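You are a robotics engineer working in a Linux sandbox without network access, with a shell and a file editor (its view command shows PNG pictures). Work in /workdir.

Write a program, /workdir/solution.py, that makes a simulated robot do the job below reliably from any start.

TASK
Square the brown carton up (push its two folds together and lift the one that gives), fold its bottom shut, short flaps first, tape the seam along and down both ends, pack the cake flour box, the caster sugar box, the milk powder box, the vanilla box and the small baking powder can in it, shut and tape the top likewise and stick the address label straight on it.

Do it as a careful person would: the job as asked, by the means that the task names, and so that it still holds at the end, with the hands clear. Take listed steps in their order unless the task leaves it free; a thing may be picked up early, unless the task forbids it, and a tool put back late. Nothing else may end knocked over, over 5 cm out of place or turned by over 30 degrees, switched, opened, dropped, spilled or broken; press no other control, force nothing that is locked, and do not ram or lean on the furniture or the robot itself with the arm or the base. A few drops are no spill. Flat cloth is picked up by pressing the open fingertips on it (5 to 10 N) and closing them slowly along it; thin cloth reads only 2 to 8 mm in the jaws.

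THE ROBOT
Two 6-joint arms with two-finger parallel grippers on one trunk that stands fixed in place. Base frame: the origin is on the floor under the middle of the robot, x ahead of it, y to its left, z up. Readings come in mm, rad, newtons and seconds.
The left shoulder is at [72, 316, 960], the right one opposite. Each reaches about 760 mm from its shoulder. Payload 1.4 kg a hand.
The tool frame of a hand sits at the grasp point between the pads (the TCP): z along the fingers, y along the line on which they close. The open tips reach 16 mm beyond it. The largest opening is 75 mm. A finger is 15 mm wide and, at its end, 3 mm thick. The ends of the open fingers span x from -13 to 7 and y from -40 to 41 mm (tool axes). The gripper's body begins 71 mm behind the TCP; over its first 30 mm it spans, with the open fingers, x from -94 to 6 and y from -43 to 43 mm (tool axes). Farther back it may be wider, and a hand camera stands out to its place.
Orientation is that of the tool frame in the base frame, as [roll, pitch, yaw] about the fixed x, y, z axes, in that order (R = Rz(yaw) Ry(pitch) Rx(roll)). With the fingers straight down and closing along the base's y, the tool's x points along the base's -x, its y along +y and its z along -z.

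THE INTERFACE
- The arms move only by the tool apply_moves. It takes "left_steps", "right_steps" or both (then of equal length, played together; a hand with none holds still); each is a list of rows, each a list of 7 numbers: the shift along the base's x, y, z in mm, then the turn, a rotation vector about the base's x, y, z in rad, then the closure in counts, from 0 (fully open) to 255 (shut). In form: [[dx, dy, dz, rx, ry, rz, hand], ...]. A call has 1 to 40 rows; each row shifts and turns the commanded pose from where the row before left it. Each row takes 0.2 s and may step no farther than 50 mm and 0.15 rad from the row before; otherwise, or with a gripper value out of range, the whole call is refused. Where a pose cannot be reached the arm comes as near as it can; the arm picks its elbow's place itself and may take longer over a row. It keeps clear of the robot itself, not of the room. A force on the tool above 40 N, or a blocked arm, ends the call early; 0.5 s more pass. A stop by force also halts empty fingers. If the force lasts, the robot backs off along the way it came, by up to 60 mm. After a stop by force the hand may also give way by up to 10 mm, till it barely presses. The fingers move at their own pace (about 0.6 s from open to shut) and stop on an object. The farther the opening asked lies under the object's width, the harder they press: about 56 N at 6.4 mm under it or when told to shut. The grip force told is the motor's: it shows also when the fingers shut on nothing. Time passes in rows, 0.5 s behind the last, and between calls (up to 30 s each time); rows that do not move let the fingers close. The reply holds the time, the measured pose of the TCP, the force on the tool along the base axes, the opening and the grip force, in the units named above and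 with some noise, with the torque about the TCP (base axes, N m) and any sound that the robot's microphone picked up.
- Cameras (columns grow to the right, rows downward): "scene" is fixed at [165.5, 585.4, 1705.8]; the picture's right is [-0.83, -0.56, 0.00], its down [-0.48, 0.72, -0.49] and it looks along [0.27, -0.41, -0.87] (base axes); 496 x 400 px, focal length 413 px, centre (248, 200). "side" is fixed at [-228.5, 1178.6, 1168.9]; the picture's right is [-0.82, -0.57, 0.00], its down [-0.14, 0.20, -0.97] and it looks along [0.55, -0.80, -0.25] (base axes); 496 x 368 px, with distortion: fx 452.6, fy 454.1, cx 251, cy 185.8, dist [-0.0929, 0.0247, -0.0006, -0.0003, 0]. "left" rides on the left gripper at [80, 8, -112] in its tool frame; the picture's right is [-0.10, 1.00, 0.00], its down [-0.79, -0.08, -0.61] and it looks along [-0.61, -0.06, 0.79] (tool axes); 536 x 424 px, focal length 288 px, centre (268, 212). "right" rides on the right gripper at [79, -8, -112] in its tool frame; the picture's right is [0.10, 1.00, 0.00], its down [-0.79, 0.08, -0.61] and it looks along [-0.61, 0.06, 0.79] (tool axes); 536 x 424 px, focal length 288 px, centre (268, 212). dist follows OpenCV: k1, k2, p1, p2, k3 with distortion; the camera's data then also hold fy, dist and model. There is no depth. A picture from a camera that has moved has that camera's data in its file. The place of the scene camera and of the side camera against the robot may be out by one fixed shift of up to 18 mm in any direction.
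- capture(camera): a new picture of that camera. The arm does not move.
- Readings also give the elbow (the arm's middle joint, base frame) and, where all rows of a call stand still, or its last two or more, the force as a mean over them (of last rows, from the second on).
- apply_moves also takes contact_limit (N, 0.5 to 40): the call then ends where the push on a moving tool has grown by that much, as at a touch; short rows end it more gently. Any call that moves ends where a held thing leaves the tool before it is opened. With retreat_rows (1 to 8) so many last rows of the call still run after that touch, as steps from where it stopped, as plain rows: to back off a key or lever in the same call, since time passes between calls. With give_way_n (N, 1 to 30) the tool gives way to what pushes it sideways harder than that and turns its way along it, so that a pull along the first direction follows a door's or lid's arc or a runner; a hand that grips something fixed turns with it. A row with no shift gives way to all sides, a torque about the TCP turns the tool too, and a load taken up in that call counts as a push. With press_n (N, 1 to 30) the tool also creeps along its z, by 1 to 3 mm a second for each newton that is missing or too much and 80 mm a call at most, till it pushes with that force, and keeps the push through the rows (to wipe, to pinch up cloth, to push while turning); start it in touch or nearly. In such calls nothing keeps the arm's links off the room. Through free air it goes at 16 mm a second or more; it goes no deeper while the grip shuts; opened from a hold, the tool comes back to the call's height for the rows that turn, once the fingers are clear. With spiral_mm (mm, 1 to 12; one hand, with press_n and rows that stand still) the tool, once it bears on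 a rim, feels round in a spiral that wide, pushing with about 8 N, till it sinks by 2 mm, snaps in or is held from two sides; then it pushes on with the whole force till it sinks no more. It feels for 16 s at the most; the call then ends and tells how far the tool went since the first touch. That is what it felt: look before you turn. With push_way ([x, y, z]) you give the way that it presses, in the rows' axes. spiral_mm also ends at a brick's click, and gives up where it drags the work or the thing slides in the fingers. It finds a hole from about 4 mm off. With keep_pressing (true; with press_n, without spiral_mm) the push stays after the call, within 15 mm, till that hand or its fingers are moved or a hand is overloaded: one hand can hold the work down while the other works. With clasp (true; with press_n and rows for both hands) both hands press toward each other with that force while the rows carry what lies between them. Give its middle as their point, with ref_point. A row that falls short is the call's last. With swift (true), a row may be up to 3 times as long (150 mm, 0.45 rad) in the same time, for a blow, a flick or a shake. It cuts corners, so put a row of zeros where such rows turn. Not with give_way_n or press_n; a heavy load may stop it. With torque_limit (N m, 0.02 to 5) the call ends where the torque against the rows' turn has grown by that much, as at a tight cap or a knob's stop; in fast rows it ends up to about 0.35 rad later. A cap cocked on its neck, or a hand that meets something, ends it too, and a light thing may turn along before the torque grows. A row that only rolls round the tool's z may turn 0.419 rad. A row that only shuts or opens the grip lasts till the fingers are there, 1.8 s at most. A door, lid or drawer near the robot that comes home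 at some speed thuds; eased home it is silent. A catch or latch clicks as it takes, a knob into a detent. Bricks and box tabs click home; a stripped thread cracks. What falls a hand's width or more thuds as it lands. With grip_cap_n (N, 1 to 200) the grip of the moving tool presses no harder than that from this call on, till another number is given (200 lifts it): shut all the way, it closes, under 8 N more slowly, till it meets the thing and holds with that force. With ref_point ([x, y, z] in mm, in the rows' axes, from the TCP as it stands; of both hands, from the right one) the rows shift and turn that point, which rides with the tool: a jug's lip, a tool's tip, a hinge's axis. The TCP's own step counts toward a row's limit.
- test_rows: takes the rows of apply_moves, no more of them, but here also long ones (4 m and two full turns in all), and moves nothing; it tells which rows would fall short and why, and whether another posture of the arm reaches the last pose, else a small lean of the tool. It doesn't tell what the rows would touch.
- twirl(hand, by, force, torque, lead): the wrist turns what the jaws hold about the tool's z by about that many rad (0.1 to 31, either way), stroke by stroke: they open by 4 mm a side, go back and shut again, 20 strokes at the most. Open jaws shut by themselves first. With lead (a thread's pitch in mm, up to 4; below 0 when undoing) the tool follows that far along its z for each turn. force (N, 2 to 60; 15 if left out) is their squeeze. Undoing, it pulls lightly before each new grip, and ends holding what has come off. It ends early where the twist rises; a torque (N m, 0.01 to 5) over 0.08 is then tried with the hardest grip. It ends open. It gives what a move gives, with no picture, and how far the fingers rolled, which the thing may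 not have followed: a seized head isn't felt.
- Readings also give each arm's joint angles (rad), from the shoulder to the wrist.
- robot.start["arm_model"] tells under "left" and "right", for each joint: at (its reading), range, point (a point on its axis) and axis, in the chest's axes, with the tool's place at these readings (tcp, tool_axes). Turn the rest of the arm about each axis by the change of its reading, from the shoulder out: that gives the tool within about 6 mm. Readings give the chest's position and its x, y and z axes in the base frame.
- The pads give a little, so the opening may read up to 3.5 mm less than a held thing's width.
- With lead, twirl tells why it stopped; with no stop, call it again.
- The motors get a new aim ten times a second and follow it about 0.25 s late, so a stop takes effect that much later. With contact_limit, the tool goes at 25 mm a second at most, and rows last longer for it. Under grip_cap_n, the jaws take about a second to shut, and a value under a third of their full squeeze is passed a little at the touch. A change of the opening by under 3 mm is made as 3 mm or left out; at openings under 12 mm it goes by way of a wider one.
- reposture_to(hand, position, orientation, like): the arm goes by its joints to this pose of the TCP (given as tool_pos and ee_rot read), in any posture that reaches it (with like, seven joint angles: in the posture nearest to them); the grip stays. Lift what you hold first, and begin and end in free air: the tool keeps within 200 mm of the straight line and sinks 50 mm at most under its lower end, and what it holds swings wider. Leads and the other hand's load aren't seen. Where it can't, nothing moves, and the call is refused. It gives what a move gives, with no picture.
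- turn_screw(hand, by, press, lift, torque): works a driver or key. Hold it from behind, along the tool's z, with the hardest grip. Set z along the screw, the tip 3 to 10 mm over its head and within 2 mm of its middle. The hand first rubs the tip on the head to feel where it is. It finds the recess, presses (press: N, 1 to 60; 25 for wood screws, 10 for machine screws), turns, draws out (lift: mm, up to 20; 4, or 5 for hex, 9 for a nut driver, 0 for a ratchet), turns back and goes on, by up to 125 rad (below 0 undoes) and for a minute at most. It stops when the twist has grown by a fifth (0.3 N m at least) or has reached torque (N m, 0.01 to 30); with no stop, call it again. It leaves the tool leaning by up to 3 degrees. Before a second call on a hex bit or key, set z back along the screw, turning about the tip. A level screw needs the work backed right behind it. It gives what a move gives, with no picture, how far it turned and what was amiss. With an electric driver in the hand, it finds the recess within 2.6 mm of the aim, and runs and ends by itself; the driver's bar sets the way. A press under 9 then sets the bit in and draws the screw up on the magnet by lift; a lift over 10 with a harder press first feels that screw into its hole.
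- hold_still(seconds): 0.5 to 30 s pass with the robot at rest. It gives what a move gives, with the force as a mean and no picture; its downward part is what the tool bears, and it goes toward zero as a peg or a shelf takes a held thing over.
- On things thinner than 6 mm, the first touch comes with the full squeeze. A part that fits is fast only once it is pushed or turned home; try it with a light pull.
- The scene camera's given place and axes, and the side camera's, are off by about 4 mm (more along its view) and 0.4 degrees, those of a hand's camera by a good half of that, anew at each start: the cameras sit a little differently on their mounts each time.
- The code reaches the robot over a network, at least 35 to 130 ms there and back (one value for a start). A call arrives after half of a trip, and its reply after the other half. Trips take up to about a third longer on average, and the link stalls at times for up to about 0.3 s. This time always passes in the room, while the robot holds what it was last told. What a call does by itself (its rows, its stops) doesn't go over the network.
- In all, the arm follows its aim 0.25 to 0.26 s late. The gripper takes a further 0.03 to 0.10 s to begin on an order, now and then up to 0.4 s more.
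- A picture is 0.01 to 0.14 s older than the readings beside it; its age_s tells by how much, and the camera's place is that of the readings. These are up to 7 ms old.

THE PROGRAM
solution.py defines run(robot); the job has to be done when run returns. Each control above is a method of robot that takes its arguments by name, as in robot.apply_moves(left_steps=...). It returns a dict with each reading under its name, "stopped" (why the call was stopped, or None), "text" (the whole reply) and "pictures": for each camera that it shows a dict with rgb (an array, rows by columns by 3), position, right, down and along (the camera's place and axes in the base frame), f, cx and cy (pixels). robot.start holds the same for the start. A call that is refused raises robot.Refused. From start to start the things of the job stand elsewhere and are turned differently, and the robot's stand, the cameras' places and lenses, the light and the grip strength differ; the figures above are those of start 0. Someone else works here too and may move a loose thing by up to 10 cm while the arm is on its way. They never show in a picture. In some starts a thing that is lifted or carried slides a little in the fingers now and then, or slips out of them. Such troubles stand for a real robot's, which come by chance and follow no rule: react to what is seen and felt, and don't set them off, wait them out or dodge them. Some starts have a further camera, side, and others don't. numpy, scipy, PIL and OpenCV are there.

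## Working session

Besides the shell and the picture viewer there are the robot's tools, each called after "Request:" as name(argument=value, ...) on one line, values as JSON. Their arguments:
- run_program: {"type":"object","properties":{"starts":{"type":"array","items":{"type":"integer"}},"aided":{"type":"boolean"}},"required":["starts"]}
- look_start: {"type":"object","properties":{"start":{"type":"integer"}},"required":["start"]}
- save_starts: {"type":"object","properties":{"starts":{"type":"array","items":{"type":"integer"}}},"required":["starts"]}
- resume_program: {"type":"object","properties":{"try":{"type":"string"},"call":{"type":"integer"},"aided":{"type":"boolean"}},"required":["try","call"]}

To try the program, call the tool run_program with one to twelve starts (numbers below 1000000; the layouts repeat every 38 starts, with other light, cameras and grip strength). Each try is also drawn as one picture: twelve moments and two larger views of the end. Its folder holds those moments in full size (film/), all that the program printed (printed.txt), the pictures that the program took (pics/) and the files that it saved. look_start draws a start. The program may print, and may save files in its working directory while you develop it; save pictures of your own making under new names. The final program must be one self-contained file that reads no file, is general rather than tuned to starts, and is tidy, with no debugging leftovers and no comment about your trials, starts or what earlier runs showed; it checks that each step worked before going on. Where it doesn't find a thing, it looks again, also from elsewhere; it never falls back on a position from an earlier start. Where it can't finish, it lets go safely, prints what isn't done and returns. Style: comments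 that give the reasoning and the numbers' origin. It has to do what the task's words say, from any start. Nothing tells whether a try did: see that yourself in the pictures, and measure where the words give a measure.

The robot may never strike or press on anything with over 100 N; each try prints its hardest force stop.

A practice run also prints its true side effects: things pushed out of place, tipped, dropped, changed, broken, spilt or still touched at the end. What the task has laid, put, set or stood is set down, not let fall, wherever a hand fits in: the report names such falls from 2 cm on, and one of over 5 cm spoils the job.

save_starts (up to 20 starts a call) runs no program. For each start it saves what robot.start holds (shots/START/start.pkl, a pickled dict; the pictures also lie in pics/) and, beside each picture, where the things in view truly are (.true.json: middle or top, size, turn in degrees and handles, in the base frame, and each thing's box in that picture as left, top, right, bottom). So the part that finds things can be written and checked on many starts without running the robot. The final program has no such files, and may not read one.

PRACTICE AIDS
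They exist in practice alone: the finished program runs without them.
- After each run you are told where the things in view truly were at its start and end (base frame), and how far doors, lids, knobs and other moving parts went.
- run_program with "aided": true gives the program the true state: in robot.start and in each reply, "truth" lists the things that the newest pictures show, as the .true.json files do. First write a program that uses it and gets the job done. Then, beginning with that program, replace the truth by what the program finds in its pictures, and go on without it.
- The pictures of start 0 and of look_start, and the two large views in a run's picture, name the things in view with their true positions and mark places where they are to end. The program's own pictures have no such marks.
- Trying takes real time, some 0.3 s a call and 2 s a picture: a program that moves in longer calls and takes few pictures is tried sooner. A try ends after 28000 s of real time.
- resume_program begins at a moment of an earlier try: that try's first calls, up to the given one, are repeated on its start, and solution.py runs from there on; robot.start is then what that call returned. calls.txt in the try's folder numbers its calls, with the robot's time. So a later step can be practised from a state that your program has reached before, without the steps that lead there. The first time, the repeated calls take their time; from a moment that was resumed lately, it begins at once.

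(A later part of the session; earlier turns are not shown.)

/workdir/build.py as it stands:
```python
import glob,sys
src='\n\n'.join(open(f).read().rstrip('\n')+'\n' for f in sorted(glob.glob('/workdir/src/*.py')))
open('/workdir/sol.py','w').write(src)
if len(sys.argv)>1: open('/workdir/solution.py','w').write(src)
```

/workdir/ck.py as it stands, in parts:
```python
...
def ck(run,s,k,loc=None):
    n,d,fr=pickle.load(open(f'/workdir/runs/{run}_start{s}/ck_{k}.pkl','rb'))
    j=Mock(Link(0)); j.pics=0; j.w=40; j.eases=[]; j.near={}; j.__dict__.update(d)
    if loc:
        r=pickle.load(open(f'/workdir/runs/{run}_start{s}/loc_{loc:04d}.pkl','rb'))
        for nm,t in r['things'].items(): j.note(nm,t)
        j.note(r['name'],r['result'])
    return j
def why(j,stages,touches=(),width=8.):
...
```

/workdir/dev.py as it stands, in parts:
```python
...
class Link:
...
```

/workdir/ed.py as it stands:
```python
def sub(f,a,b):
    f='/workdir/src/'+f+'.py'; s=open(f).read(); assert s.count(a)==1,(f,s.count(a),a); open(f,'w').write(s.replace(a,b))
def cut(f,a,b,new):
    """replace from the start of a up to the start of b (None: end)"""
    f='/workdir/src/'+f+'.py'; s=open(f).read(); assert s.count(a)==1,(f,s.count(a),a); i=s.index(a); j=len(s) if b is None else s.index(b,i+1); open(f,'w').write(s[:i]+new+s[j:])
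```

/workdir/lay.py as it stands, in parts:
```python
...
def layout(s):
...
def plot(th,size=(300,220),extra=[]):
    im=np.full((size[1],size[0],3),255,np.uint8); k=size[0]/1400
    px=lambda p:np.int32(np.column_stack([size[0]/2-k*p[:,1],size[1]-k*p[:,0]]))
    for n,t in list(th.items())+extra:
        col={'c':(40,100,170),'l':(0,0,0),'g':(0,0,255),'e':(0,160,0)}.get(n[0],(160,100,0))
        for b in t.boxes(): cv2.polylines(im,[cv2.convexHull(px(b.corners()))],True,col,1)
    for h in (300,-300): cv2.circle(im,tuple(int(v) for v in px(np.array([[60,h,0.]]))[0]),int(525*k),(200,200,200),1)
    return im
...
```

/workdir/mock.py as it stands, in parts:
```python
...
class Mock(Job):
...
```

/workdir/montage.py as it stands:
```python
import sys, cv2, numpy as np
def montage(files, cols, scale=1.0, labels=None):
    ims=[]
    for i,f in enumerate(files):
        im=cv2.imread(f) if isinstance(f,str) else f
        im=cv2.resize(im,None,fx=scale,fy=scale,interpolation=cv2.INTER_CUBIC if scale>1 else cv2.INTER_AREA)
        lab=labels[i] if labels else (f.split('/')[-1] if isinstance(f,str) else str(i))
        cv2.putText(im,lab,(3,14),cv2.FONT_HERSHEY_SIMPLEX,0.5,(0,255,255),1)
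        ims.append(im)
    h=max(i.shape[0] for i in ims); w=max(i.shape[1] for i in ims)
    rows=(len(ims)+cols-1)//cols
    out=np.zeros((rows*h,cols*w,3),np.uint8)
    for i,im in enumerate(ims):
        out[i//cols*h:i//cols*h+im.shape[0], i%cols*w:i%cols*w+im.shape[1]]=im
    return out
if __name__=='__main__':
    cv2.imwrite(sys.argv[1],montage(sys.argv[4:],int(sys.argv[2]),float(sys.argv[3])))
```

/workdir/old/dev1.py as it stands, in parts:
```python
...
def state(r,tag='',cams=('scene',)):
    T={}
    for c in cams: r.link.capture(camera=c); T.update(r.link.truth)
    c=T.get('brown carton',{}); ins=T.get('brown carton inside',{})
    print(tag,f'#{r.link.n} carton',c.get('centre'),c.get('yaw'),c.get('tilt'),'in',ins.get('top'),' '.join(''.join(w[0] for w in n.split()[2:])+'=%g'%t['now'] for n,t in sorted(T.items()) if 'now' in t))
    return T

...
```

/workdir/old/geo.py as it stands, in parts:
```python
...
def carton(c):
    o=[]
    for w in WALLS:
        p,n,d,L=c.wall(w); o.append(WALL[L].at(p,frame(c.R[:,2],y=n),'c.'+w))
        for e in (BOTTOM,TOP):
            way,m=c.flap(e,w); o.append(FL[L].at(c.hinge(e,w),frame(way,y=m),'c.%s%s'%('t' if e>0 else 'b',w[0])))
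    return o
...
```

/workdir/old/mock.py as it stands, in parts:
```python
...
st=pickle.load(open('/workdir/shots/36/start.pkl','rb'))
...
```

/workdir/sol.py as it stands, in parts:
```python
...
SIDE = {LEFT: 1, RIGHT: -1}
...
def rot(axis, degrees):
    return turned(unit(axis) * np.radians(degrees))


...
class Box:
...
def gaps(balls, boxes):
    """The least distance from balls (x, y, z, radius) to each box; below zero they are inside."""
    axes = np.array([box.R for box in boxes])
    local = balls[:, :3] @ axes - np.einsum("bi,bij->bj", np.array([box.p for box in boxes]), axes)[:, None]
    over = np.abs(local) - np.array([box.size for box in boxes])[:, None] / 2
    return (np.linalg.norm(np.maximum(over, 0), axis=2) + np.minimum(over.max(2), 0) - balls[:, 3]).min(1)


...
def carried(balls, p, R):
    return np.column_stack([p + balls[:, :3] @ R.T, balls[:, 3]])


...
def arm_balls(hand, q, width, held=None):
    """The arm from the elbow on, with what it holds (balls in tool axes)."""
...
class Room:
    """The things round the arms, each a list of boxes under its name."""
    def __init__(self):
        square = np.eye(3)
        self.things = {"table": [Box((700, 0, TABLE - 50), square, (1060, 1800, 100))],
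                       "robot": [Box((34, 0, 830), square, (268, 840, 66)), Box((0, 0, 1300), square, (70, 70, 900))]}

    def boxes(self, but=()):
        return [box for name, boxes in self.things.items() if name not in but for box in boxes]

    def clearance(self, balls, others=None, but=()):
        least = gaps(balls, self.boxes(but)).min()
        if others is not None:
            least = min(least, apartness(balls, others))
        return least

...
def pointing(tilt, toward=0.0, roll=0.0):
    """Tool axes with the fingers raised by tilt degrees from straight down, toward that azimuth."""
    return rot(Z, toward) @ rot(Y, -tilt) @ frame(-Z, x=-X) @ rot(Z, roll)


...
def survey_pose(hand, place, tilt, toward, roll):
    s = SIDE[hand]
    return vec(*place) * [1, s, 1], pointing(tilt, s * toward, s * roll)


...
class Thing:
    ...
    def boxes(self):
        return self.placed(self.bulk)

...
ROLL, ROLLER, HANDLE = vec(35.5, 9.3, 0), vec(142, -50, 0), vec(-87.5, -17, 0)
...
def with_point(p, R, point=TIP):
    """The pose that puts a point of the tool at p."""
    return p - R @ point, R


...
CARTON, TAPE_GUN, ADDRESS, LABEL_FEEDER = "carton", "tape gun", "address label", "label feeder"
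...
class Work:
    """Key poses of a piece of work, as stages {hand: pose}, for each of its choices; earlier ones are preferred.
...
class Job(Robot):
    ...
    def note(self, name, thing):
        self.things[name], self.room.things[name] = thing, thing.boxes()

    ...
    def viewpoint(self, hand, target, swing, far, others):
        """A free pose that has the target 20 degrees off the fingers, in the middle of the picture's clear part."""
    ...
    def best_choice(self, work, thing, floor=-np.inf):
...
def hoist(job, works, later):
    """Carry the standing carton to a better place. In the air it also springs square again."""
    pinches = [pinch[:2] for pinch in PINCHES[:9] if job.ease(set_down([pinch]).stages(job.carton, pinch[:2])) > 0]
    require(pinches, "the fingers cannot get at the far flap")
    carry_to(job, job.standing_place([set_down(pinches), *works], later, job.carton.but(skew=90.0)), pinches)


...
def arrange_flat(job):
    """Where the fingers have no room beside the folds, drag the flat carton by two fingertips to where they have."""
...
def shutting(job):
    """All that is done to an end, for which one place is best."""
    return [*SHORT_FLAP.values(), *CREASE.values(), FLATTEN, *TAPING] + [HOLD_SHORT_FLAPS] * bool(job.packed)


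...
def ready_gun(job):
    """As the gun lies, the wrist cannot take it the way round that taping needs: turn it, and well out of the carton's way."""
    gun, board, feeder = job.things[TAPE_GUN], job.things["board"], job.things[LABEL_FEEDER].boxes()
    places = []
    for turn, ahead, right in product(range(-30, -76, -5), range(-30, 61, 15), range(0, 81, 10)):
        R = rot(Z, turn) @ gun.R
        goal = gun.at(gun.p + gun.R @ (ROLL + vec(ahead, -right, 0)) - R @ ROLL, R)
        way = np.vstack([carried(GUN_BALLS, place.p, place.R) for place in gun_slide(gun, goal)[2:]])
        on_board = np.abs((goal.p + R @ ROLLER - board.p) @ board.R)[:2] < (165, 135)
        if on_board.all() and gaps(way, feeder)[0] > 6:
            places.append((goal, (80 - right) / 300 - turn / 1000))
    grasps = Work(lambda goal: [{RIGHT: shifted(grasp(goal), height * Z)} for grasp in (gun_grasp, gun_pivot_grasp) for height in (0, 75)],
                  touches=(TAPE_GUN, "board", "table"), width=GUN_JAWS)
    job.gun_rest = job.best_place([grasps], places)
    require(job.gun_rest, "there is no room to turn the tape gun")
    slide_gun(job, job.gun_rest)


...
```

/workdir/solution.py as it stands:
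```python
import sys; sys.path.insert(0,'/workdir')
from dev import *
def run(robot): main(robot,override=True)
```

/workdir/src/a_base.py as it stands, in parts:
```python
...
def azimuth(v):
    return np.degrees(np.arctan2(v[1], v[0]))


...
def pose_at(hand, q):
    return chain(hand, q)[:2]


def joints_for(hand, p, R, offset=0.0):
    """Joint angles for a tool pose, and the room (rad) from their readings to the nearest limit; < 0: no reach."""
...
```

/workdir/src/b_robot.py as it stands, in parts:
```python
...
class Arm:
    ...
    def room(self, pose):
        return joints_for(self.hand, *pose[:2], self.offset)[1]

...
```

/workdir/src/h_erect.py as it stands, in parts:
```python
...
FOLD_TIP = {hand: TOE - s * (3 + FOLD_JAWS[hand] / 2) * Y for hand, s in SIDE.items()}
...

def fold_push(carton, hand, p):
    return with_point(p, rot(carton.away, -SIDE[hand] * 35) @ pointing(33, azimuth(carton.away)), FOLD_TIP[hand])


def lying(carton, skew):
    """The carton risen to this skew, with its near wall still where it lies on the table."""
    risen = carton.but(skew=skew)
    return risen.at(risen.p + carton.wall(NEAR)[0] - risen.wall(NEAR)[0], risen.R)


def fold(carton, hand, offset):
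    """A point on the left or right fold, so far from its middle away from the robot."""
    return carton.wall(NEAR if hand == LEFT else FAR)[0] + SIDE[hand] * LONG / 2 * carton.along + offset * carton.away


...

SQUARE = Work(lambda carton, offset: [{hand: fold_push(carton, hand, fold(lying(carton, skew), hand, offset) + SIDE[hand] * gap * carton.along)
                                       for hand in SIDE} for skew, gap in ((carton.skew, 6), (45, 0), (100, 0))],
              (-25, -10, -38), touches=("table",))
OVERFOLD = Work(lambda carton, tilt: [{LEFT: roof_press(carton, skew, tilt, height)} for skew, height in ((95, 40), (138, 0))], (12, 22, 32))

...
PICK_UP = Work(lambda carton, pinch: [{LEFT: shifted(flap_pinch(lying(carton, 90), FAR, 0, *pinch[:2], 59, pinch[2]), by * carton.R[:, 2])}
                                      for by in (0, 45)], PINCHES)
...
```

```bash
cd /workdir && for s in 36 48 40 60 68 67 38 61; do echo == $s; grep -E "open_folds:45|square_up:1[03]" runs/072_start$s/moves.txt | head -8 | cut -c1-150 | sed 's/r\[ *-\?[0-9] *-\?[0-9] *-\?[0-9]\]//g; s/open_folds:45//; s/w[0-9.]*//g'; done
```

```text
== 36
65   l[361 205 743] e[1 1 2]  F[-2 15 -3]  r[ 380 -156  749] e[ 1  1 -4]  F[  0 -14  -3] 
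66   l[364 205 743] e[4 1 2]  F[-2 18 -3]  r[ 381 -154  765] e[ 3  2 -1]  F[  0 -18  -2] 
67   l[365 204 744] e[5 0 3]  F[-2 16 -2]  r[ 382 -143  806] e[4 1 3]  F[  0 -17   2] 
68   l[365 204 745] e[ 5 -1  4]  F[-1  8 -1]  r[ 384 -114  851] e[ 7 -1  3]  F[ 0 -8  2] 
69   l[366 204 745] e[6 0 4]  F[-2  3 -2]  r[383 -55 889] e[7 3 6]  F[-1 -5  1] 
70   l[365 202 745] e[ 5 -2  4]  F[-3  3 -3]  r[380  20 893] e[5 1 3]  F[-2 -5  2] 
74 square_up:10  l[402  85 895] e[-2  0  4]  F[1 1 3] 
76 square_up:13  l[404 158 854] e[  1 -12  10]  F[ 0 -2  5] 
== 48
67   l[470 120 744] e[ 4 -1  4]  F[-4 16  2]  r[ 476 -243  747] e[ 2 -1 -3]  F[  0 -15  -2] 
68   l[470 120 745] e[ 4 -2  4]  F[-2 20  1]  r[ 476 -241  757] e[ 1 -1 -6]  F[  2 -20  -3] 
69   l[470 120 745] e[ 5 -2  4]  F[-3 16  0]  r[ 476 -232  796] e[ 2 -3 -5]  F[  0 -17   0] 
70   l[471 122 744] e[5 0 4]  F[-2  7  0]  r[ 478 -204  841] e[ 4 -5 -4]  F[-1 -8  1] 
71   l[471 123 743] e[6 2 2]  F[-2  5  1]  r[ 479 -142  883] e[7 1 3]  F[ 0 -4  1] 
72   l[470 121 743] e[5 0 3]  F[-2  3  0]  r[475 -66 890] e[5 1 3]  F[-4 -4  3] 
76 square_up:10  l[503   2 893] e[2 2 2]  F[0 1 2] 
78 square_up:13  l[505  79 852] e[ 7 -6  8]  F[ 3 -2  5] 
== 40
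79   l[385  79 743] e[ 5 -2  3]  F[-3 15  3]  r[ 370 -287  745] e[ 1 -2 -5]  F[  0 -13  -2] 
80   l[386  79 743] e[ 6 -2  2]  F[-3 19  1]  r[ 370 -286  757] e[ 1 -3 -5]  F[  1 -19  -3] 
81   l[386  79 743] e[ 7 -2  3]  F[-2 16  1]  r[ 374 -274  801] e[ 5 -2  1]  F[  0 -16   1] 
82   l[386  79 743] e[ 6 -2  3]  F[-1  7  0]  r[ 374 -247  843] e[ 4 -5 -2]  F[-1 -8  0] 
83   l[384  81 742] e[5 0 1]  F[-1  4  1]  r[ 378 -186  884] e[7 1 4]  F[-1 -4  0] 
84   l[383  80 742] e[ 4 -1  1]  F[-3  3  1]  r[ 377 -108  891] e[4 1 4]  F[-5 -4  2] 
88 square_up:10  l[406 -43 896] e[-2  1  4]  F[0 1 5] 
90 square_up:13  l[410  36 854] e[ 1 -5  9]  F[ 3 -2  5] 
== 60
98   l[386 147 739] e[5 0 2]  F[-2 14  4]  r[ 366 -220  749] e[ 2 -1 -1]  F[  0 -11  -3] 
99   l[387 147 739] e[ 6 -1  1]  F[-2 17  1]  r[ 365 -220  763] e[ 0 -2 -1]  F[  0 -18  -3] 
100   l[391 146 740] e[10 -1  2]  F[-2 14  0]  r[ 366 -207  803] e[ 1 -1  2]  F[ -2 -16   0] 
101   l[388 146 738] e[ 7 -2  0]  F[-1  5  1]  r[ 370 -171  853] e[2 5 7]  F[ 1 -6  0] 
102   l[388 145 739] e[ 7 -2  1]  F[-2  3  2]  r[ 374 -120  885] e[1 1 3]  F[ 0 -3 -1] 
103   l[388 144 739] e[ 6 -3  2]  F[-1  3 -1]  r[383 -43 890] e[3 1 2]  F[-3 -5  1] 
107 square_up:10  l[374  23 893] e[1 1 1]  F[0 0 3] 
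109 square_up:13  l[379 102 851] e[-1 -5  6]  F[1 0 8] 
== 68
65   l[479  93 743] e[ 2 -2  3]  F[ 1 14  2]  r[ 376 -254  747] e[-1  0  0]  F[ -4 -11  -3] 
66   l[483  92 744] e[ 5 -4  5]  F[ 4 19  0]  r[ 375 -253  757] e[-2 -1 -3]  F[ -7 -18  -4] 
67   l[490  91 748] e[12 -4  8]  F[ 4 16 -1]  r[ 371 -241  790] e[-10   0  -7]  F[ -9 -16   0] 
68   l[491  95 747] e[14 -1  7]  F[ 2  4 -1]  r[ 388 -212  841] e[-1  0 -1]  F[-2 -6 -1] 
69   l[489  96 744] e[11  0  4]  F[ 1  4 -1]  r[ 408 -157  882] e[3 2 5]  F[-5 -5  1] 
70   l[485  94 745] e[ 8 -2  5]  F[ 2  4 -2]  r[431 -85 890] e[4 0 6]  F[-5 -4  2] 
74 square_up:10  l[460 -26 895] e[-5  2  5]  F[ 2 -1  8] 
76 square_up:13  l[484  48 853] e[-5 -5 10]  F[-1  1  8] 
== 67
76   l[407 262 741] e[-1  0  1]  F[ 2 16  3]  r[ 353 -100  745] e[-6  0 -6]  F[ -4 -13  -4] 
77   l[406 262 740] e[-2 -1  0]  F[ 4 20  0]  r[355 -99 760] e[-5 -1 -4]  F[ -5 -20  -3] 
78   l[410 263 742] e[3 0 2]  F[ 2 15 -2]  r[347 -87 793] e[-15   0  -8]  F[ -4 -17   1] 
79   l[412 265 743] e[4 2 3]  F[ 1  5 -1]  r[365 -51 850] e[-1  6  3]  F[-2 -6  0] 
80   l[412 264 743] e[5 2 3]  F[0 2 0]  r[375  -1 883] e[0 2 1]  F[-3 -6  1] 
81   l[412 264 743] e[5 2 3]  F[ 0  2 -1]  r[387  75 892] e[-1  2  4]  F[-3 -6  2] 
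84 square_up:10  l[428 134 896] e[-2  1  4]  F[2 1 6] 
86 square_up:13  l[443 214 853] e[ 0 -4  8]  F[ 0 -1  6] 
== 38
64   l[524 195 739] e[0 0 2]  F[ 2 16  5]  r[ 460 -164  744] e[ 0 -1 -6]  F[ -3 -13  -4] 
65   l[525 196 739] e[1 1 2]  F[ 1 21  3]  r[ 463 -163  760] e[ 2 -1 -3]  F[ -4 -19  -2] 
66   l[525 195 739] e[1 0 2]  F[ 1 15  0]  r[ 467 -151  803] e[4 0 2]  F[ -4 -16   2] 
67   l[524 195 739] e[0 0 2]  F[-1  4  1]  r[ 476 -119  851] e[7 1 5]  F[-2 -7  1] 
68   l[524 195 740] e[0 0 2]  F[0 4 3]  r[484 -64 883] e[4 2 3]  F[-4 -5  2] 
69   l[524 195 740] e[ 0 -1  2]  F[0 4 1]  r[498  10 890] e[4 0 3]  F[-5 -6  1] 
73 square_up:10  l[514  72 895] e[ 4 -1  5]  F[0 0 3] 
75 square_up:13  l[531 156 852] e[4 0 8]  F[1 0 5] 
== 61
64   l[409 295 739] e[3 0 1]  F[-3 14  5]  r[413 -65 748] e[ 0  0 -4]  F[  0 -15  -2] 
65   l[410 295 738] e[5 1 1]  F[-3 18  2]  r[415 -63 764] e[ 2  1 -1]  F[  0 -20  -2] 
66   l[411 295 739] e[6 1 2]  F[-2 14  0]  r[415 -51 806] e[2 2 3]  F[  0 -16   3] 
67   l[412 295 740] e[6 1 2]  F[-1  5 -1]  r[417 -23 848] e[ 3 -1  0]  F[ 0 -7  0] 
68   l[412 294 741] e[6 0 3]  F[-1  4  3]  r[417  36 887] e[2 3 4]  F[-2 -4  2] 
69   l[411 294 741] e[6 0 3]  F[-2  3  2]  r[416 113 894] e[-1  2  4]  F[-4 -7  2] 
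73 square_up:10  l[440 178 893] e[-2  2  2]  F[0 0 4] 
75 square_up:13  l[446 263 852] e[2 2 8]  F[0 0 6] 
```

```bash
cd /workdir && cat lay.py | head -40; cat > t1.py <<'E'
from ck import *
def mk(n):
    j=Mock(Link(n)); j.pics=0; j.w=40; j.eases=[]; j.near={}; th=layout(n); j.table_edge=th.pop('edge').p[0]
    for k,t in th.items(): j.note({'gun':TAPE_GUN,'label':ADDRESS,'feeder':LABEL_FEEDER}.get(k,k),t)
    j.gun_home=j.things[TAPE_GUN]
    for h in SIDE: j.arm[h].aim=survey_pose(h,*SURVEY[-1])
    return j
sol.EASY=30
for n in range(38):
    o=[]
    for first in (0,1):
        j=mk(n)
        if first: ready_gun(j)
        e0=j.best_choice(SQUARE,j.carton)[0]
        try: arrange_flat(j)
        except Trouble: o.append('X')
        o.append('%3.0f->%3.0f'%(e0,j.best_choice(SQUARE,j.carton)[0]))
    print(n,*o,end=' | ' if n%3<2 else '\n',flush=True)
E
OPENBLAS_NUM_THREADS=1 timeout 560 python3 - < t1.py
```

```text
from ds import *
LE={**pickle.load(open('/workdir/v/lay0.pkl','rb')),**pickle.load(open('/workdir/v/lay1.pkl','rb'))}
def layout(s):
    T=TT.truth(s); th={}; l,e=LE[s]
    th['leaflet']=LEAFLET.at(l.p,l.R); th['edge']=TABLE_EDGE.at(e.p,np.eye(3))
    i=T.get('brown carton'); 
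    if i: m,yaw=vec(*i['centre']),i['yaw']
    else:
        i=T['brown carton inside']; yaw=i['yaw']; m=vec(*i['top'])-rot(Z,yaw+90)@vec(-44.5,0,0)
    u=rot(Z,yaw+90)@X; m=m-75*cross(Z,u); th['carton']=flat(m[0],m[1],yaw+90)
    l=T['address label']; p,G=vec(*l['centre'][:2],0),rot(Z,l['yaw']+90)
    for n,k,o in (('label',LABEL,(0,0)),('feeder',FEEDER,(30.5,0)),('gun',GUN,(89,147)),('board',BOARD,(85,72))): th[n]=k.at(p+G@vec(*o,k.p[2]),G)
    for n,k in GOODS.items():
        t=T.get('small '+n if n==CAN else n)
        if t: th[n]=k.at(vec(*t['centre']),rot(Z,t['yaw']))
    t=T.get('white goods tray') or dict(T['cake flour box'],centre=[*np.mean([th[n].p[:2] for n in GOODS if n in th],0),746]); th['tray']=TRAY.at(vec(*t['centre']),rot(Z,t['yaw']))
    return th
def plot(th,size=(300,220),extra=[]):
    im=np.full((size[1],size[0],3),255,np.uint8); k=size[0]/1400
    px=lambda p:np.int32(np.column_stack([size[0]/2-k*p[:,1],size[1]-k*p[:,0]]))
    for n,t in list(th.items())+extra:
        col={'c':(40,100,170),'l':(0,0,0),'g':(0,0,255),'e':(0,160,0)}.get(n[0],(160,100,0))
        for b in t.boxes(): cv2.polylines(im,[cv2.convexHull(px(b.corners()))],True,col,1)
    for h in (300,-300): cv2.circle(im,tuple(int(v) for v in px(np.array([[60,h,0.]]))[0]),int(525*k),(200,200,200),1)
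    return im
if __name__=='__main__':
    from montage import montage
    ims=[]
    for s in range(38):
        im=plot(layout(s)); cv2.putText(im,str(s),(4,16),0,.55,(0,0,0),1); ims.append(im)
    cv2.imwrite('v/a.png',montage(ims,6,1))
0   7->  7   7->  7 | 1 -15-> 10  -6-> 11 | 2 -18->  7 -10-> 18
3  -9-> 17  -3-> 17 | 4  13-> 13  13-> 13 | 5   5->  5   5->  5
6   2->  2   2->  4 | 7  -7-> 10  -6-> 10 | 8  -5-> 18  -5-> 18
9  -6-> 16  -6-> 16 | 10   2-> 12   2-> 12 | 11 -20-> 11  -7-> 18
12  -1-> 17  -5-> 20 | 13 -10-> 18  -8-> 22 | 14  -1-> 24  -1-> 24
15   4->  4   4->  4 | 16  13-> 13  13-> 13 | 17  -8->  7  -5->  7
18 -31-> 13 -31-> 19 | 19  12-> 12  12-> 12 | 20  -4-> -1  -4->  4
21   8->  8   8->  8 | 22 -14-> -2 -10->  4 | 23   5->  5   5->  5
24   0-> 16   0-> 16 | 25   4->  4   4->  4 | 26  -5-> 13  -5->  9
27  -5-> 15  -5-> 11 | 28   4->  4   4->  4 | 29  -8->  4  -5->  2
30  18-> 18  18-> 18 | 31 -26-> 11  -9-> 15 | 32 -18->  6  -8-> 10
33  -9-> 19  -9-> 19 | 34  -3-> 16  -4-> 16 | 35 -22-> 18   6->  6
36   7->  7   7->  7 | 37 -10->  9  -9-> 12 | 
```

```bash
cd /workdir && cat > t1.py <<'E'
from ck import *
for s,locs in ((56,(None,85,105)),(60,(None,69)),(40,(None,)),(67,(None,))):
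  for loc in locs:
    j=ck('072',s,2,loc); c=j.carton; arrange_flat(j); g=j.carton
    print(s,loc,np.round(c.p[:2]),round(azimuth(c.along)),'->',np.round(g.p[:2]),round(azimuth(g.along)),j.best_choice(SQUARE,g),j.eases)
E
OPENBLAS_NUM_THREADS=1 timeout 560 python3 - < t1.py; for s in 56 60; do grep -E "arrange_flat" runs/072_start$s/moves.txt | cut -c1-150 | sed 's/w[0-9.]*//g'; done
```

```text
56 None [328. -25.] 86 -> [388. -13.] 79 (np.float64(5.385847351086767), (-10,)) [(26, 'arrange_flat', (25, 110, 20))]
56 85 [385. -14.] 78 -> [430.  22.] 106 (np.float64(17.496037203673154), (-25,)) [(34, 'arrange_flat', (-15, 110, 20))]
56 105 [419.  10.] 94 -> [434.  10.] 101 (np.float64(12.047338676855759), (-10,)) [(41, 'arrange_flat', (-15, 110, 20))]
60 None [374.  -2.] 98 -> [359. -38.] 91 (np.float64(-1.5937607884530394), (-25,)) [(20, 'arrange_flat', (-15, 110, 20))]
60 69 [364. -30.] 91 -> [364. -30.] 84 (np.float64(1.0193348557517083), (-10,)) [(19, 'arrange_flat', (-15, 110, 20))]
40 None [ 401. -102.] 98 -> [ 401. -102.] 84 (np.float64(17.70165694952822), (-25,)) [(4, 'arrange_flat', (25, 88, 20))]
67 None [376.  66.] 88 -> [421.  78.] 81 (np.float64(3.8670453400338993), (-38,)) [(47, 'arrange_flat', (-15, 110, 20))]
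54 arrange_flat:27  l[367  82 792] e[-3  3 -1] r[0 1 0] F[0 0 3]  r[ 349 -137  791] e[-5 -2 -2] r[0 1 1] F[0 0 2] 
59 arrange_flat:28  l[368  79 752] e[-2 -1  3] r[0 1 1] F[0 1 7]  r[ 354 -135  752] e[-1 -1  3] r[0 0 0] F[-2 -2 12] 
60 arrange_flat:29  l[442  87 751] e[-1  1  1] r[0 1 1] F[-5  1  5]  r[ 396 -123  752] e[-4  1  3] r[1 1 0] F[-6 -3  8] 
63 arrange_flat:32  l[446  85 787] e[ 4 -1 -4] r[0 0 1] F[-1  0 -2]  r[ 404 -122  792] e[6 3 0] r[ 1 -1  0] F[ 0  0 -2] 
86 arrange_flat:27  l[400  99 785] e[-2  7 -8] r[2 0 1] F[ 0 -1  2]  r[ 347 -123  788] e[-9 -6 -4] r[-2  1  2] F[-1  0  2] 
91 arrange_flat:28  l[400  92 752] e[-2  0  2] r[0 0 0] F[0 2 7]  r[ 356 -118  752] e[ 0 -1  3] r[ 0  0 -1] F[-3 -2 12] 
92 arrange_flat:29  l[404 119 752] e[ 9 -5  2] r[-2 -1  0] F[ 3 -2  2]  r[451 -79 753] e[-3  4  3] r[1 1 0] F[-6 -1  5] 
96 arrange_flat:32  l[403 122 791] e[ 5 -2 -1] r[-1 -1  0] F[-2  0 -3]  r[459 -75 790] e[ 5  6 -2] r[1 0 0] F[ 1 -1 -2] 
106 arrange_flat:27  l[403 120 791] e[-2  3 -1] r[1 1 0] F[0 0 1]  r[421 -97 793] e[0 0 1] r[0 0 0] F[0 0 1] 
111 arrange_flat:28  l[405 117 751] e[0 0 1] r[0 0 0] F[0 2 9]  r[420 -98 752] e[ 0 -1  2] r[ 0  0 -1] F[-1  0  8] 
112 arrange_flat:29  l[410 116 751] e[3 2 2] r[0 0 0] F[1 2 6]  r[444 -95 752] e[-4  1  3] r[1 1 0] F[-6 -1  6] 
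116 arrange_flat:32  l[416 116 791] e[ 6  1 -1] r[ 0 -1  0] F[ 0  0 -2]  r[449 -93 788] e[ 4  2 -4] r[0 0 0] F[-1  0 -2] 
50 arrange_flat:27  l[346 106 789] e[-7  2 -4] r[ 1  1 -1] F[0 0 2]  r[ 381 -111  791] e[-1 -1 -2] r[0 0 0] F[0 0 2] 
55 arrange_flat:28  l[350 104 751] e[-3  1  1] r[0 1 0] F[-1  1  8]  r[ 381 -109  754] e[-1  0  4] r[0 0 0] F[ 0 -1  7] 
56 arrange_flat:29  l[355  73 752] e[4 4 2] r[1 0 1] F[-1  4  5]  r[ 365 -141  755] e[11  4  5] r[ 1 -2  0] F[3 2 3] 
60 arrange_flat:32  l[363  67 793] e[10 -2  1] r[-1 -1  1] F[-1  1 -2]  r[ 364 -144  797] e[8 1 2] r[ 1 -1 -1] F[ 0  0 -2] 
70 arrange_flat:27  l[357  80 791] e[ 1  3 -2] r[1 1 1] F[0 1 2]  r[ 357 -138  793] e[-2 -1  1] r[0 0 1] F[0 0 1] 
75 arrange_flat:28  l[353  78 751] e[-3  1  1] r[0 0 0] F[0 2 8]  r[ 360 -137  753] e[1 0 3] r[ 1  0 -1] F[-2 -2 13] 
76 arrange_flat:29  l[356  79 750] e[-13   1   1] r[-1  3  0] F[-6  2  7]  r[ 359 -136  755] e[12  0  5] r[ 1 -2 -1] F[ 2 -2  5] 
80 arrange_flat:32  l[373  74 792] e[ 3 -2  2] r[-1 -1  0] F[ 0  1 -2]  r[ 361 -137  798] e[10  0  2] r[ 1 -2 -1] F[ 0  0 -3] 
```

```bash
cd /workdir && cat >> ck.py <<'E'
def mk(n):
    j=Mock(Link(n)); j.pics=0; j.w=40; j.eases=[]; j.near={}; th=layout(n); j.table_edge=th.pop('edge').p[0]
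    for k,t in th.items(): j.note({'gun':TAPE_GUN,'label':ADDRESS,'feeder':LABEL_FEEDER}.get(k,k),t)
    j.gun_home=j.things[TAPE_GUN]
    for h in SIDE: j.arm[h].aim=survey_pose(h,*SURVEY[-1])
    return j
E
cat > t1.py <<'E'
from ck import *
for n in (6,15,20,22,25,28,29,5,23,18):
    j=mk(n); ready_gun(j); c=j.carton; arrange_flat(j); g=j.carton
    print('==',n,np.round(c.p[:2]),round(azimuth(c.along)),'->',np.round(g.p[:2]),round(azimuth(g.along)),'leaflet',np.round(j.things['leaflet'].p[:2]),round(azimuth(j.things['leaflet'].R[:,0])),end=' ')
    e,ch=j.best_choice(SQUARE,g); print(ch); why(j,SQUARE.stages(g,*ch)[:1],('table',))
ims=[]
from montage import montage
for n in (6,20,22,29,18,23):
    j=mk(n); ready_gun(j); arrange_flat(j); im=plot(j.things,(420,300)); cv2.putText(im,str(n),(4,16),0,.55,(0,0,0),1)
    ch=j.best_choice(SQUARE,j.carton)[1]; st=SQUARE.stages(j.carton,*ch)[0]
    for h in SIDE:
        for b in arm_balls(h,joints_for(h,*st[h])[0],8):
            if b[2]-b[3]<830: cv2.circle(im,(int(210-.3*b[1]),int(300-.3*b[0])),max(1,int(.3*b[3])),(200,0,200),1)
    cv2.rectangle(im,(84,250),(336,300),(0,0,0),1)
    ims.append(im)
cv2.imwrite('v/a.png',montage(ims,3,1))
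E
OPENBLAS_NUM_THREADS=1 timeout 560 python3 - < t1.py
```

```text
== 6 [401. -36.] 92 -> [431. -36.] 99 leaflet [648.  14.] -3 (-38,)
  0 l|cake flour box=11 l|tray=7 r|tape gun=4 r|board=4
== 15 [397.  73.] 88 -> [397.  73.] 88 leaflet [623. 162.] 16 (-38,)
  0 l|cake flour box=4
== 20 [402.  99.] 80 -> [417.  87.] 108 leaflet [597.  85.] -1 (-10,)
  0 l|robot=11 l|baking powder can=4 r|tape gun=9
== 22 [375.  -4.] 98 -> [360. -40.] 84 leaflet [543.  14.] -3 (-10,)
  0 l|cake flour box=13 r|robot=-2 r|tape gun=-2 r|board=-2
== 25 [431.  24.] 65 -> [431.  24.] 65 leaflet [663.  83.] -16 (-10,)
  0 l|cake flour box=7 l|caster sugar box=8 l|tray=12 r|robot=4
== 28 [425.  22.] 90 -> [425.  22.] 90 leaflet [677.  18.] 2 (-38,)
  0 r|board=4
== 29 [394.  58.] 87 -> [439.  58.] 80 leaflet [665.   2.] 0 (-38,)
  0 l|baking powder can=2 l|tray=3 r|board=2
== 5 [450.  55.] 83 -> [450.  55.] 83 leaflet [680.  54.] 1 (-10,)
  0 l|baking powder can=5 r|tape gun=9 r|board=8
== 23 [450. 113.] 90 -> [450. 113.] 90 leaflet [701. 143.] 3 (-38,)
  0 l|baking powder can=5
== 18 [330. -26.] 84 -> [390. -26.] 84 leaflet [613. -10.] 0 (-25,)
  0 r|robot=13 r|tape gun=9 r|board=10
```

View /workdir/v/a.png

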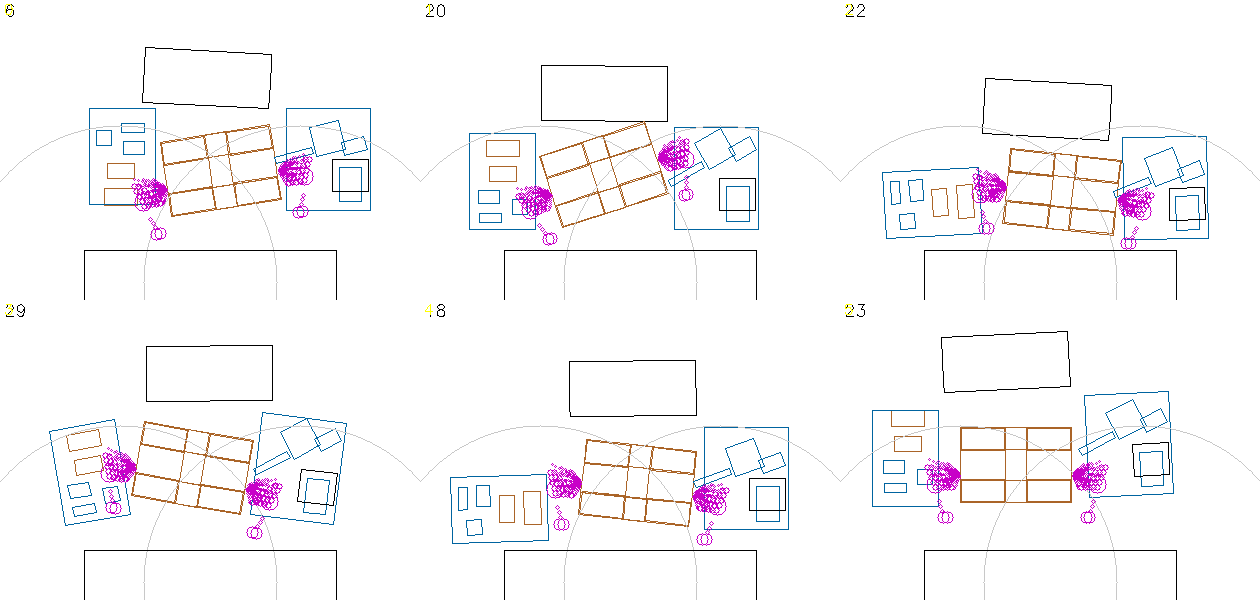

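```bash
cd /workdir && cat ed.py && OPENBLAS_NUM_THREADS=1 python3 - <<'E'
from ed import *
sub('b_room','''"robot": [Box((34, 0, 830), square, (268, 840, 66)), Box((0, 0, 1300), square, (70, 70, 900))]}''',
 '''"robot": [Box((34, 0, 830), square, (280, 852, 78)), Box((0, 0, 1300), square, (70, 70, 900))]}''')
sub('b_room','''        square = np.eye(3)
''','''        # The robot's beam is taken 6 mm larger all round, as the robot keeps its arms that far from it.
        square = np.eye(3)
''')
sub('h_erect','''def fold_push(carton, hand, p):
    return with_point(p, rot(carton.away, -SIDE[hand] * 35) @ pointing(33, azimuth(carton.away)), FOLD_TIP[hand])
''','''def fold_push(carton, hand, p, tilt):
    return with_point(p, rot(carton.away, -SIDE[hand] * 35) @ pointing(tilt, azimuth(carton.away)), FOLD_TIP[hand])
''')
cut('h_erect','SQUARE = Work(','OVERFOLD = Work','''def opening(carton, offset, *tilts):
    return [{hand: fold_push(carton, hand, fold(lying(carton, skew), hand, offset) + SIDE[hand] * gap * carton.along, tilt)
             for hand, tilt in zip(SIDE, tilts)} for skew, gap in ((carton.skew, 6), (45, 0), (100, 0))]


SQUARE = Work(opening, (-25, -10, -38), (33, 21, 44), (33, 21, 44), touches=("table",))
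''')
E
sed -n 20,34p src/h_erect.py; python3 build.py; cat > t1.py <<'E'
from ck import *
def opened(j):
    c=j.carton; works=[SQUARE,OVERFOLD,PICK_UP]
    t=time.time(); arrange_flat(j); g=j.carton; e,ch=j.best_choice(SQUARE,g)
    print('==',n,np.round(c.p[:2]),round(azimuth(c.along)),'->',np.round(g.p[:2]),round(azimuth(g.along)),ch,'%.0fs'%(time.time()-t),end=' ')
    why(j,SQUARE.stages(g,*ch)[:1],('table',))
for n in (6,15,20,22,25,28,29,5,23,18):
    j=mk(n); ready_gun(j); opened(j)
E
OPENBLAS_NUM_THREADS=1 timeout 560 python3 - < t1.py
```

```text
def sub(f,a,b):
    f='/workdir/src/'+f+'.py'; s=open(f).read(); assert s.count(a)==1,(f,s.count(a),a); open(f,'w').write(s.replace(a,b))
def cut(f,a,b,new):
    """replace from the start of a up to the start of b (None: end)"""
    f='/workdir/src/'+f+'.py'; s=open(f).read(); assert s.count(a)==1,(f,s.count(a),a); i=s.index(a); j=len(s) if b is None else s.index(b,i+1); open(f,'w').write(s[:i]+new+s[j:])


def fold(carton, hand, offset):
    """A point on the left or right fold, so far from its middle away from the robot."""
    return carton.wall(NEAR if hand == LEFT else FAR)[0] + SIDE[hand] * LONG / 2 * carton.along + offset * carton.away


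def roof_press(carton, skew, tilt, height):
    """The left fingertip on the wall that is uppermost, 70 mm from the right fold."""
    p = fold(lying(carton, skew), RIGHT, 0) + 70 * carton.along + (CARD + height) * Z
    return with_point(p, leaning(LEFT, carton.along, 18, tilt), TOE + 3 * Y)


def opening(carton, offset, *tilts):
    return [{hand: fold_push(carton, hand, fold(lying(carton, skew), hand, offset) + SIDE[hand] * gap * carton.along, tilt)
== 6 [401. -36.] 92 -> [401. -36.] 99 (-38, 21, 21) 5s   0 l|robot=9 l|cake flour box=10 l|tray=6 r|tape gun=10 r|board=6
== 15 [397.  73.] 88 -> [397.  73.] 88 (-38, 44, 33) 0s   0 l|cake flour box=5
== 20 [402.  99.] 80 -> [432.  87.] 101 (-10, 21, 21) 8s   0 l|baking powder can=8 l|tray=11 r|tape gun=9Traceback (most recent call last):
  File "<stdin>", line 8, in <module>
  File "<stdin>", line 4, in opened
  File "/workdir/sol.py", line 1767, in arrange_flat
    require(goal, "there is no place on the table where the carton can be opened")
    ~~~~~~~^^^^^^^^^^^^^^^^^^^^^^^^^^^^^^^^^^^^^^^^^^^^^^^^^^^^^^^^^^^^^^^^^^^^^^^
  File "/workdir/mock.py", line 37, in <lambda>
    sol.require=lambda g,t:None if g or not any(w in str(t) for w in('cannot get','no place','no room')) else (_ for _ in ()).throw(Trouble(t))
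                                                                                                              ~~~~~~~~~~~~~~~~~~~~~^^^^^^^^^^^^
  File "/workdir/mock.py", line 37, in <genexpr>
    sol.require=lambda g,t:None if g or not any(w in str(t) for w in('cannot get','no place','no room')) else (_ for _ in ()).throw(Trouble(t))
sol.Trouble: there is no place on the table where the carton can be opened
```

```bash
cd /workdir && cat > t1.py <<'E'
from ck import *
j=mk(22); ready_gun(j); c=j.carton; g=j.gun_rest; print(g.p,azimuth(g.R[:,0]),j.gun_home.p,j.things['board'].p)
rim = np.array([(x, y, 0, 0.0) for x, y in product(np.linspace(-185, 185, 13), np.linspace(-125, 125, 9)) if abs(x) > 180 or abs(y) > 120])
def gap(state):
    axes = np.column_stack([state.along, -state.away, Z])
    return j.room.clearance(carried(rim, vec(*state.p[:2], TABLE + 4), axes), but=(CARTON, "table"))
def explore(tag):
    R=[]; best=-12
    for x,y,h in product(range(360,420,8),range(-70,10,8),range(72,116,4)):
        s=c.put(x,y,h)
        if gap(s)>3:
            e,ch=j.best_choice(SQUARE,s,best-2)
            if e>best-2: R.append((e,x,y,h,ch)); best=max(best,e)
    for e,x,y,h,ch in sorted(R)[::-1][:2]:
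        s=c.put(x,y,h); print(tag,round(e),x,y,h,ch,round(gap(s)),end=''); why(j,SQUARE.stages(s,*ch)[:1],('table',))
explore('rest')
j.note(TAPE_GUN,g.at(g.p+vec(10,-35,0),g.R)); explore('right')
j.note(TAPE_GUN,g.at(g.p+vec(50,0,0),g.R)); explore('far')
E
OPENBLAS_NUM_THREADS=1 timeout 560 python3 - < t1.py
```

```text
[ 421.7 -349.2  777. ] -69.0 [ 376.4 -309.5  777. ] [ 373.7 -384.5  744. ]
rest -1 376 2 100 (-10, 21, 21) 4  0 l|robot=8 l|cake flour box=0 l|tray=12 r|tape gun=-1
rest -2 360 -38 88 (-38, 21, 21) 15  0 l|cake flour box=10 r|robot=-2 r|tape gun=-1 r|board=-1
right 3 392 2 80 (-10, 21, 33) 5  0 l|tray=11 r|robot=8 r|tape gun=3
right 1 400 2 84 (-10, 21, 44) 9  0 l|cake flour box=6 l|tray=10 r|tape gun=1
far 10 392 -22 80 (-10, 21, 21) 4  0 r|tape gun=10 r|board=11
far 10 384 -22 80 (-10, 21, 21) 11  0 l|cake flour box=10 r|board=11
```

```bash
cd /workdir && OPENBLAS_NUM_THREADS=1 python3 - <<'E'
from ed import *
sub('b_room','(280, 852, 78)','(284, 856, 82)'); sub('b_room','taken 6 mm larger','taken 8 mm larger')
sub('j_tape','''    gun, board, feeder = job.things[TAPE_GUN], job.things["board"], job.things[LABEL_FEEDER].boxes()
    places = []
    for turn, ahead, right in product(range(-30, -76, -5), range(-30, 61, 15), range(0, 81, 10)):''',
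'''    gun, board, places = job.things[TAPE_GUN], job.things["board"], []
    for turn, ahead, right in product(range(-30, -76, -5), range(-30, 91, 15), range(0, 81, 10)):''')
sub('j_tape','''        if on_board.all() and gaps(way, feeder)[0] > 6:
            places.append((goal, (80 - right) / 300 - turn / 1000))''','''        if on_board.all() and job.room.clearance(way, but=(TAPE_GUN, CARTON, "board", "table")) > 6:
            places.append((goal, (170 - ahead - right) / 400 - turn / 1000))''')
E
python3 build.py; cat > t1.py <<'E'
from ck import *
def opened(j):
    c=j.carton; r=j.gun_rest
    t=time.time(); arrange_flat(j); g=j.carton; e,ch=j.best_choice(SQUARE,g)
    print(n,'gun',np.round(j.gun_home.R.T@(r.p+r.R@ROLL-j.gun_home.p-j.gun_home.R@ROLL))[:2],round(azimuth(r.R[:,0])),np.round(c.p[:2]),round(azimuth(c.along)),'->',np.round(g.p[:2]),round(azimuth(g.along)),ch,'%.0fs'%(time.time()-t),end=' ')
    why(j,SQUARE.stages(g,*ch)[:1],('table',))
for n in (6,15,20,22,25,28,29,5,23,18,2,4,10):
    j=mk(n); ready_gun(j)
    try: opened(j)
    except Trouble as e: print(n,e)
E
OPENBLAS_NUM_THREADS=1 timeout 560 python3 - < t1.py
```

```text
6 gun [ 90. -80.] -75 [401. -36.] 92 -> [401. -36.] 106 (-10, 21, 21) 5s   0 l|robot=7 l|cake flour box=12 l|tray=7 r|tape gun=8 r|board=8
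15 gun [ 90. -80.] -63 [397.  73.] 88 -> [397.  73.] 88 (-38, 44, 33) 0s   0 l|cake flour box=5
20 gun [ 90. -80.] -60 [402.  99.] 80 -> [432.  75.] 80 (-25, 21, 33) 8s   0 l|tray=12 r|tape gun=12 r|board=12
22 gun [ 90. -80.] -69 [375.  -4.] 98 -> [405.   8.] 84 (-10, 21, 44) 4s   0 l|cake flour box=12 l|tray=6 r|tape gun=11
25 gun [ 90. -80.] -64 [431.  24.] 65 -> [431.  24.] 65 (-10, 33, 21) 0s   0 l|cake flour box=7 l|caster sugar box=8 l|tray=12 r|robot=6
28 gun [ 90. -80.] -65 [425.  22.] 90 -> [425.  22.] 90 (-25, 33, 21) 0s   0 r|board=6
29 gun [ 90. -80.] -62 [394.  58.] 87 -> [454.  58.] 73 (-38, 21, 33) 4s   0 l|tray=11 r|board=7
5 gun [ 90. -80.] -65 [450.  55.] 83 -> [450.  55.] 83 (-10, 21, 33) 0s   0 l|baking powder can=14 r|board=8
23 gun [ 60. -80.] -57 [450. 113.] 90 -> [450. 113.] 90 (-38, 44, 33) 0s   0 l|baking powder can=6
18 gun [ 90. -80.] -70 [330. -26.] 84 -> [375.  -2.] 84 (-10, 33, 21) 4s   0
2 gun [90.  0.] -65 [413. -98.] 99 -> [413. -98.] 99 (-25, 33, 44) 0s   0 r|tape gun=12 r|board=10
4 gun [ 60. -80.] -75 [478. -29.] 60 -> [478. -29.] 60 (-10, 33, 33) 0s   0
10 gun [ 15. -40.] -66 [501. -73.] 90 -> [501. -61.] 76 (-25, 21, 33) 7s   0
```

```bash
cd /workdir && OPENBLAS_NUM_THREADS=1 python3 - <<'E'
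from ck import *
j=ck('072',40,4,175); j.arm[LEFT].aim=j.viewpoint(LEFT,j.carton.p+20*Z,0,400,None)
try: hoist(j,SHORT_FLAP.values(),shutting(j)); print('ok',j.eases,j.carton.p)
except Trouble as e: print(e,[(f.name,f.lineno) for f in traceback.extract_tb(sys.exc_info()[2])])
E
grep -E "^(17[0-9]) " runs/072_start40/moves.txt | cut -c1-150; grep -n "def pointing" -A8 src/*.py
```

```text
the left arm cannot reach [ 442.  -21. 1088.] [('<module>', 3), ('hoist', 1735), ('carry_to', 1707), ('approach', 1404), ('travel', 409), ('follow', 35), ('follow', 358)]
170 carry_to:5  l[ 263   50 1105] e[ 4 -2 -1] r[0 0 0] F[ 3 -2  3] w0.0 r[ 297 -140 1087] e[ 1  1 -2] r[0 1 0] F[ 0  0 -3] w0.0
171 relax:2  l[ 266   50 1105] e[3 0 0] r[0 0 0] F[-3  3 -4] w44.4 r[ 298 -139 1086] e[ 1  1 -1] r[0 0 0] F[-3 -1 -2] w0.0
172 attempt:11  l[ 269   51 1098] e[ 4  0 -4] r[1 1 0] F[ 1 -4  4] w0.0 r[ 302 -139 1084] e[ 0  0 -1] r[0 1 0] F[ 0 -1  2] w0.0
175 carry_to:5  l[ 270   50 1100] e[ 5 -2 -2] r[0 0 0] F[ 2 -3  4] w0.0 r[ 304 -139 1083] e[ 2  0 -1] r[0 0 0] F[0 0 2] w0.0
176 relax:2  l[ 274   49 1099] e[ 4 -1 -1] r[0 0 0] F[-3  2 -4] w44.4 r[ 307 -139 1081] e[ 4  0 -3] r[-1  0  0] F[-3 -1 -4] w0.0
177 attempt:11  l[ 271   49 1099] e[ 5 -2 -2] r[0 0 0] F[ 3 -2  4] w0.0 r[ 305 -139 1080] e[ 2  0 -3] r[-1  0  0] F[3 2 3] w0.0
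src/c_calib.py:161:def pointing(tilt, toward=0.0, roll=0.0):
src/c_calib.py-162-    """Tool axes with the fingers raised by tilt degrees from straight down, toward that azimuth."""
src/c_calib.py-163-    return rot(Z, toward) @ rot(Y, -tilt) @ frame(-Z, x=-X) @ rot(Z, roll)
src/c_calib.py-164-
src/c_calib.py-165-
src/c_calib.py-166-# Postures of the left arm for the survey (the right one mirrors them): place, tilt, azimuth, roll.
src/c_calib.py-167-# They keep 200 mm over the table, short of the leaflet, and turn every wrist joint both ways.
src/c_calib.py-168-SURVEY = [((235, 420, 1070), 17, 5, 0), ((350, 400, 1000), 8, 0, -40), ((340, 400, 1020), 45, -55, -25),
src/c_calib.py-169-          ((330, 230, 1000), 55, -20, 45), ((290, 150, 1080), 20, -20, 0), ((370, 190, 1000), 22, -10, 65),
```

```bash
cd /workdir && OPENBLAS_NUM_THREADS=1 python3 - <<'E'
from ck import *
np.set_printoptions(precision=2,suppress=True)
j=ck('072',40,4,175); j.arm[LEFT].aim=j.viewpoint(LEFT,j.carton.p+20*Z,0,400,None)
r0=Room.route
def r(s,arm,goal,o):
    w=r0(s,arm,goal,o)
    if arm.hand==LEFT:
        for q in w: print(q,joints_for(LEFT,*pose_at(LEFT,q),arm.offset))
    return w
Room.route=r
try: hoist(j,SHORT_FLAP.values(),shutting(j)); print('ok',j.eases,j.carton.p)
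except Trouble as e: print(e,j.eases)
E
```

```text
[0.92 0.08 1.25 1.4  1.75 0.39] (array([0.92, 0.08, 1.25, 1.4 , 1.75, 0.39]), np.float64(0.15599872177813992))
[0.77 0.42 0.73 1.29 1.6  0.04] (array([0.77, 0.42, 0.73, 1.29, 1.6 , 0.04]), np.float64(0.0749510640280107))
[ 0.57  0.98  0.24  1.39  1.27 -0.42] (array([ 0.57,  0.98,  0.24,  1.39,  1.27, -0.42]), np.float64(-0.07999999999999886))
the left arm cannot reach [ 442.  -21. 1088.] [(10, 'carry_to', ((34, -20),))]
```

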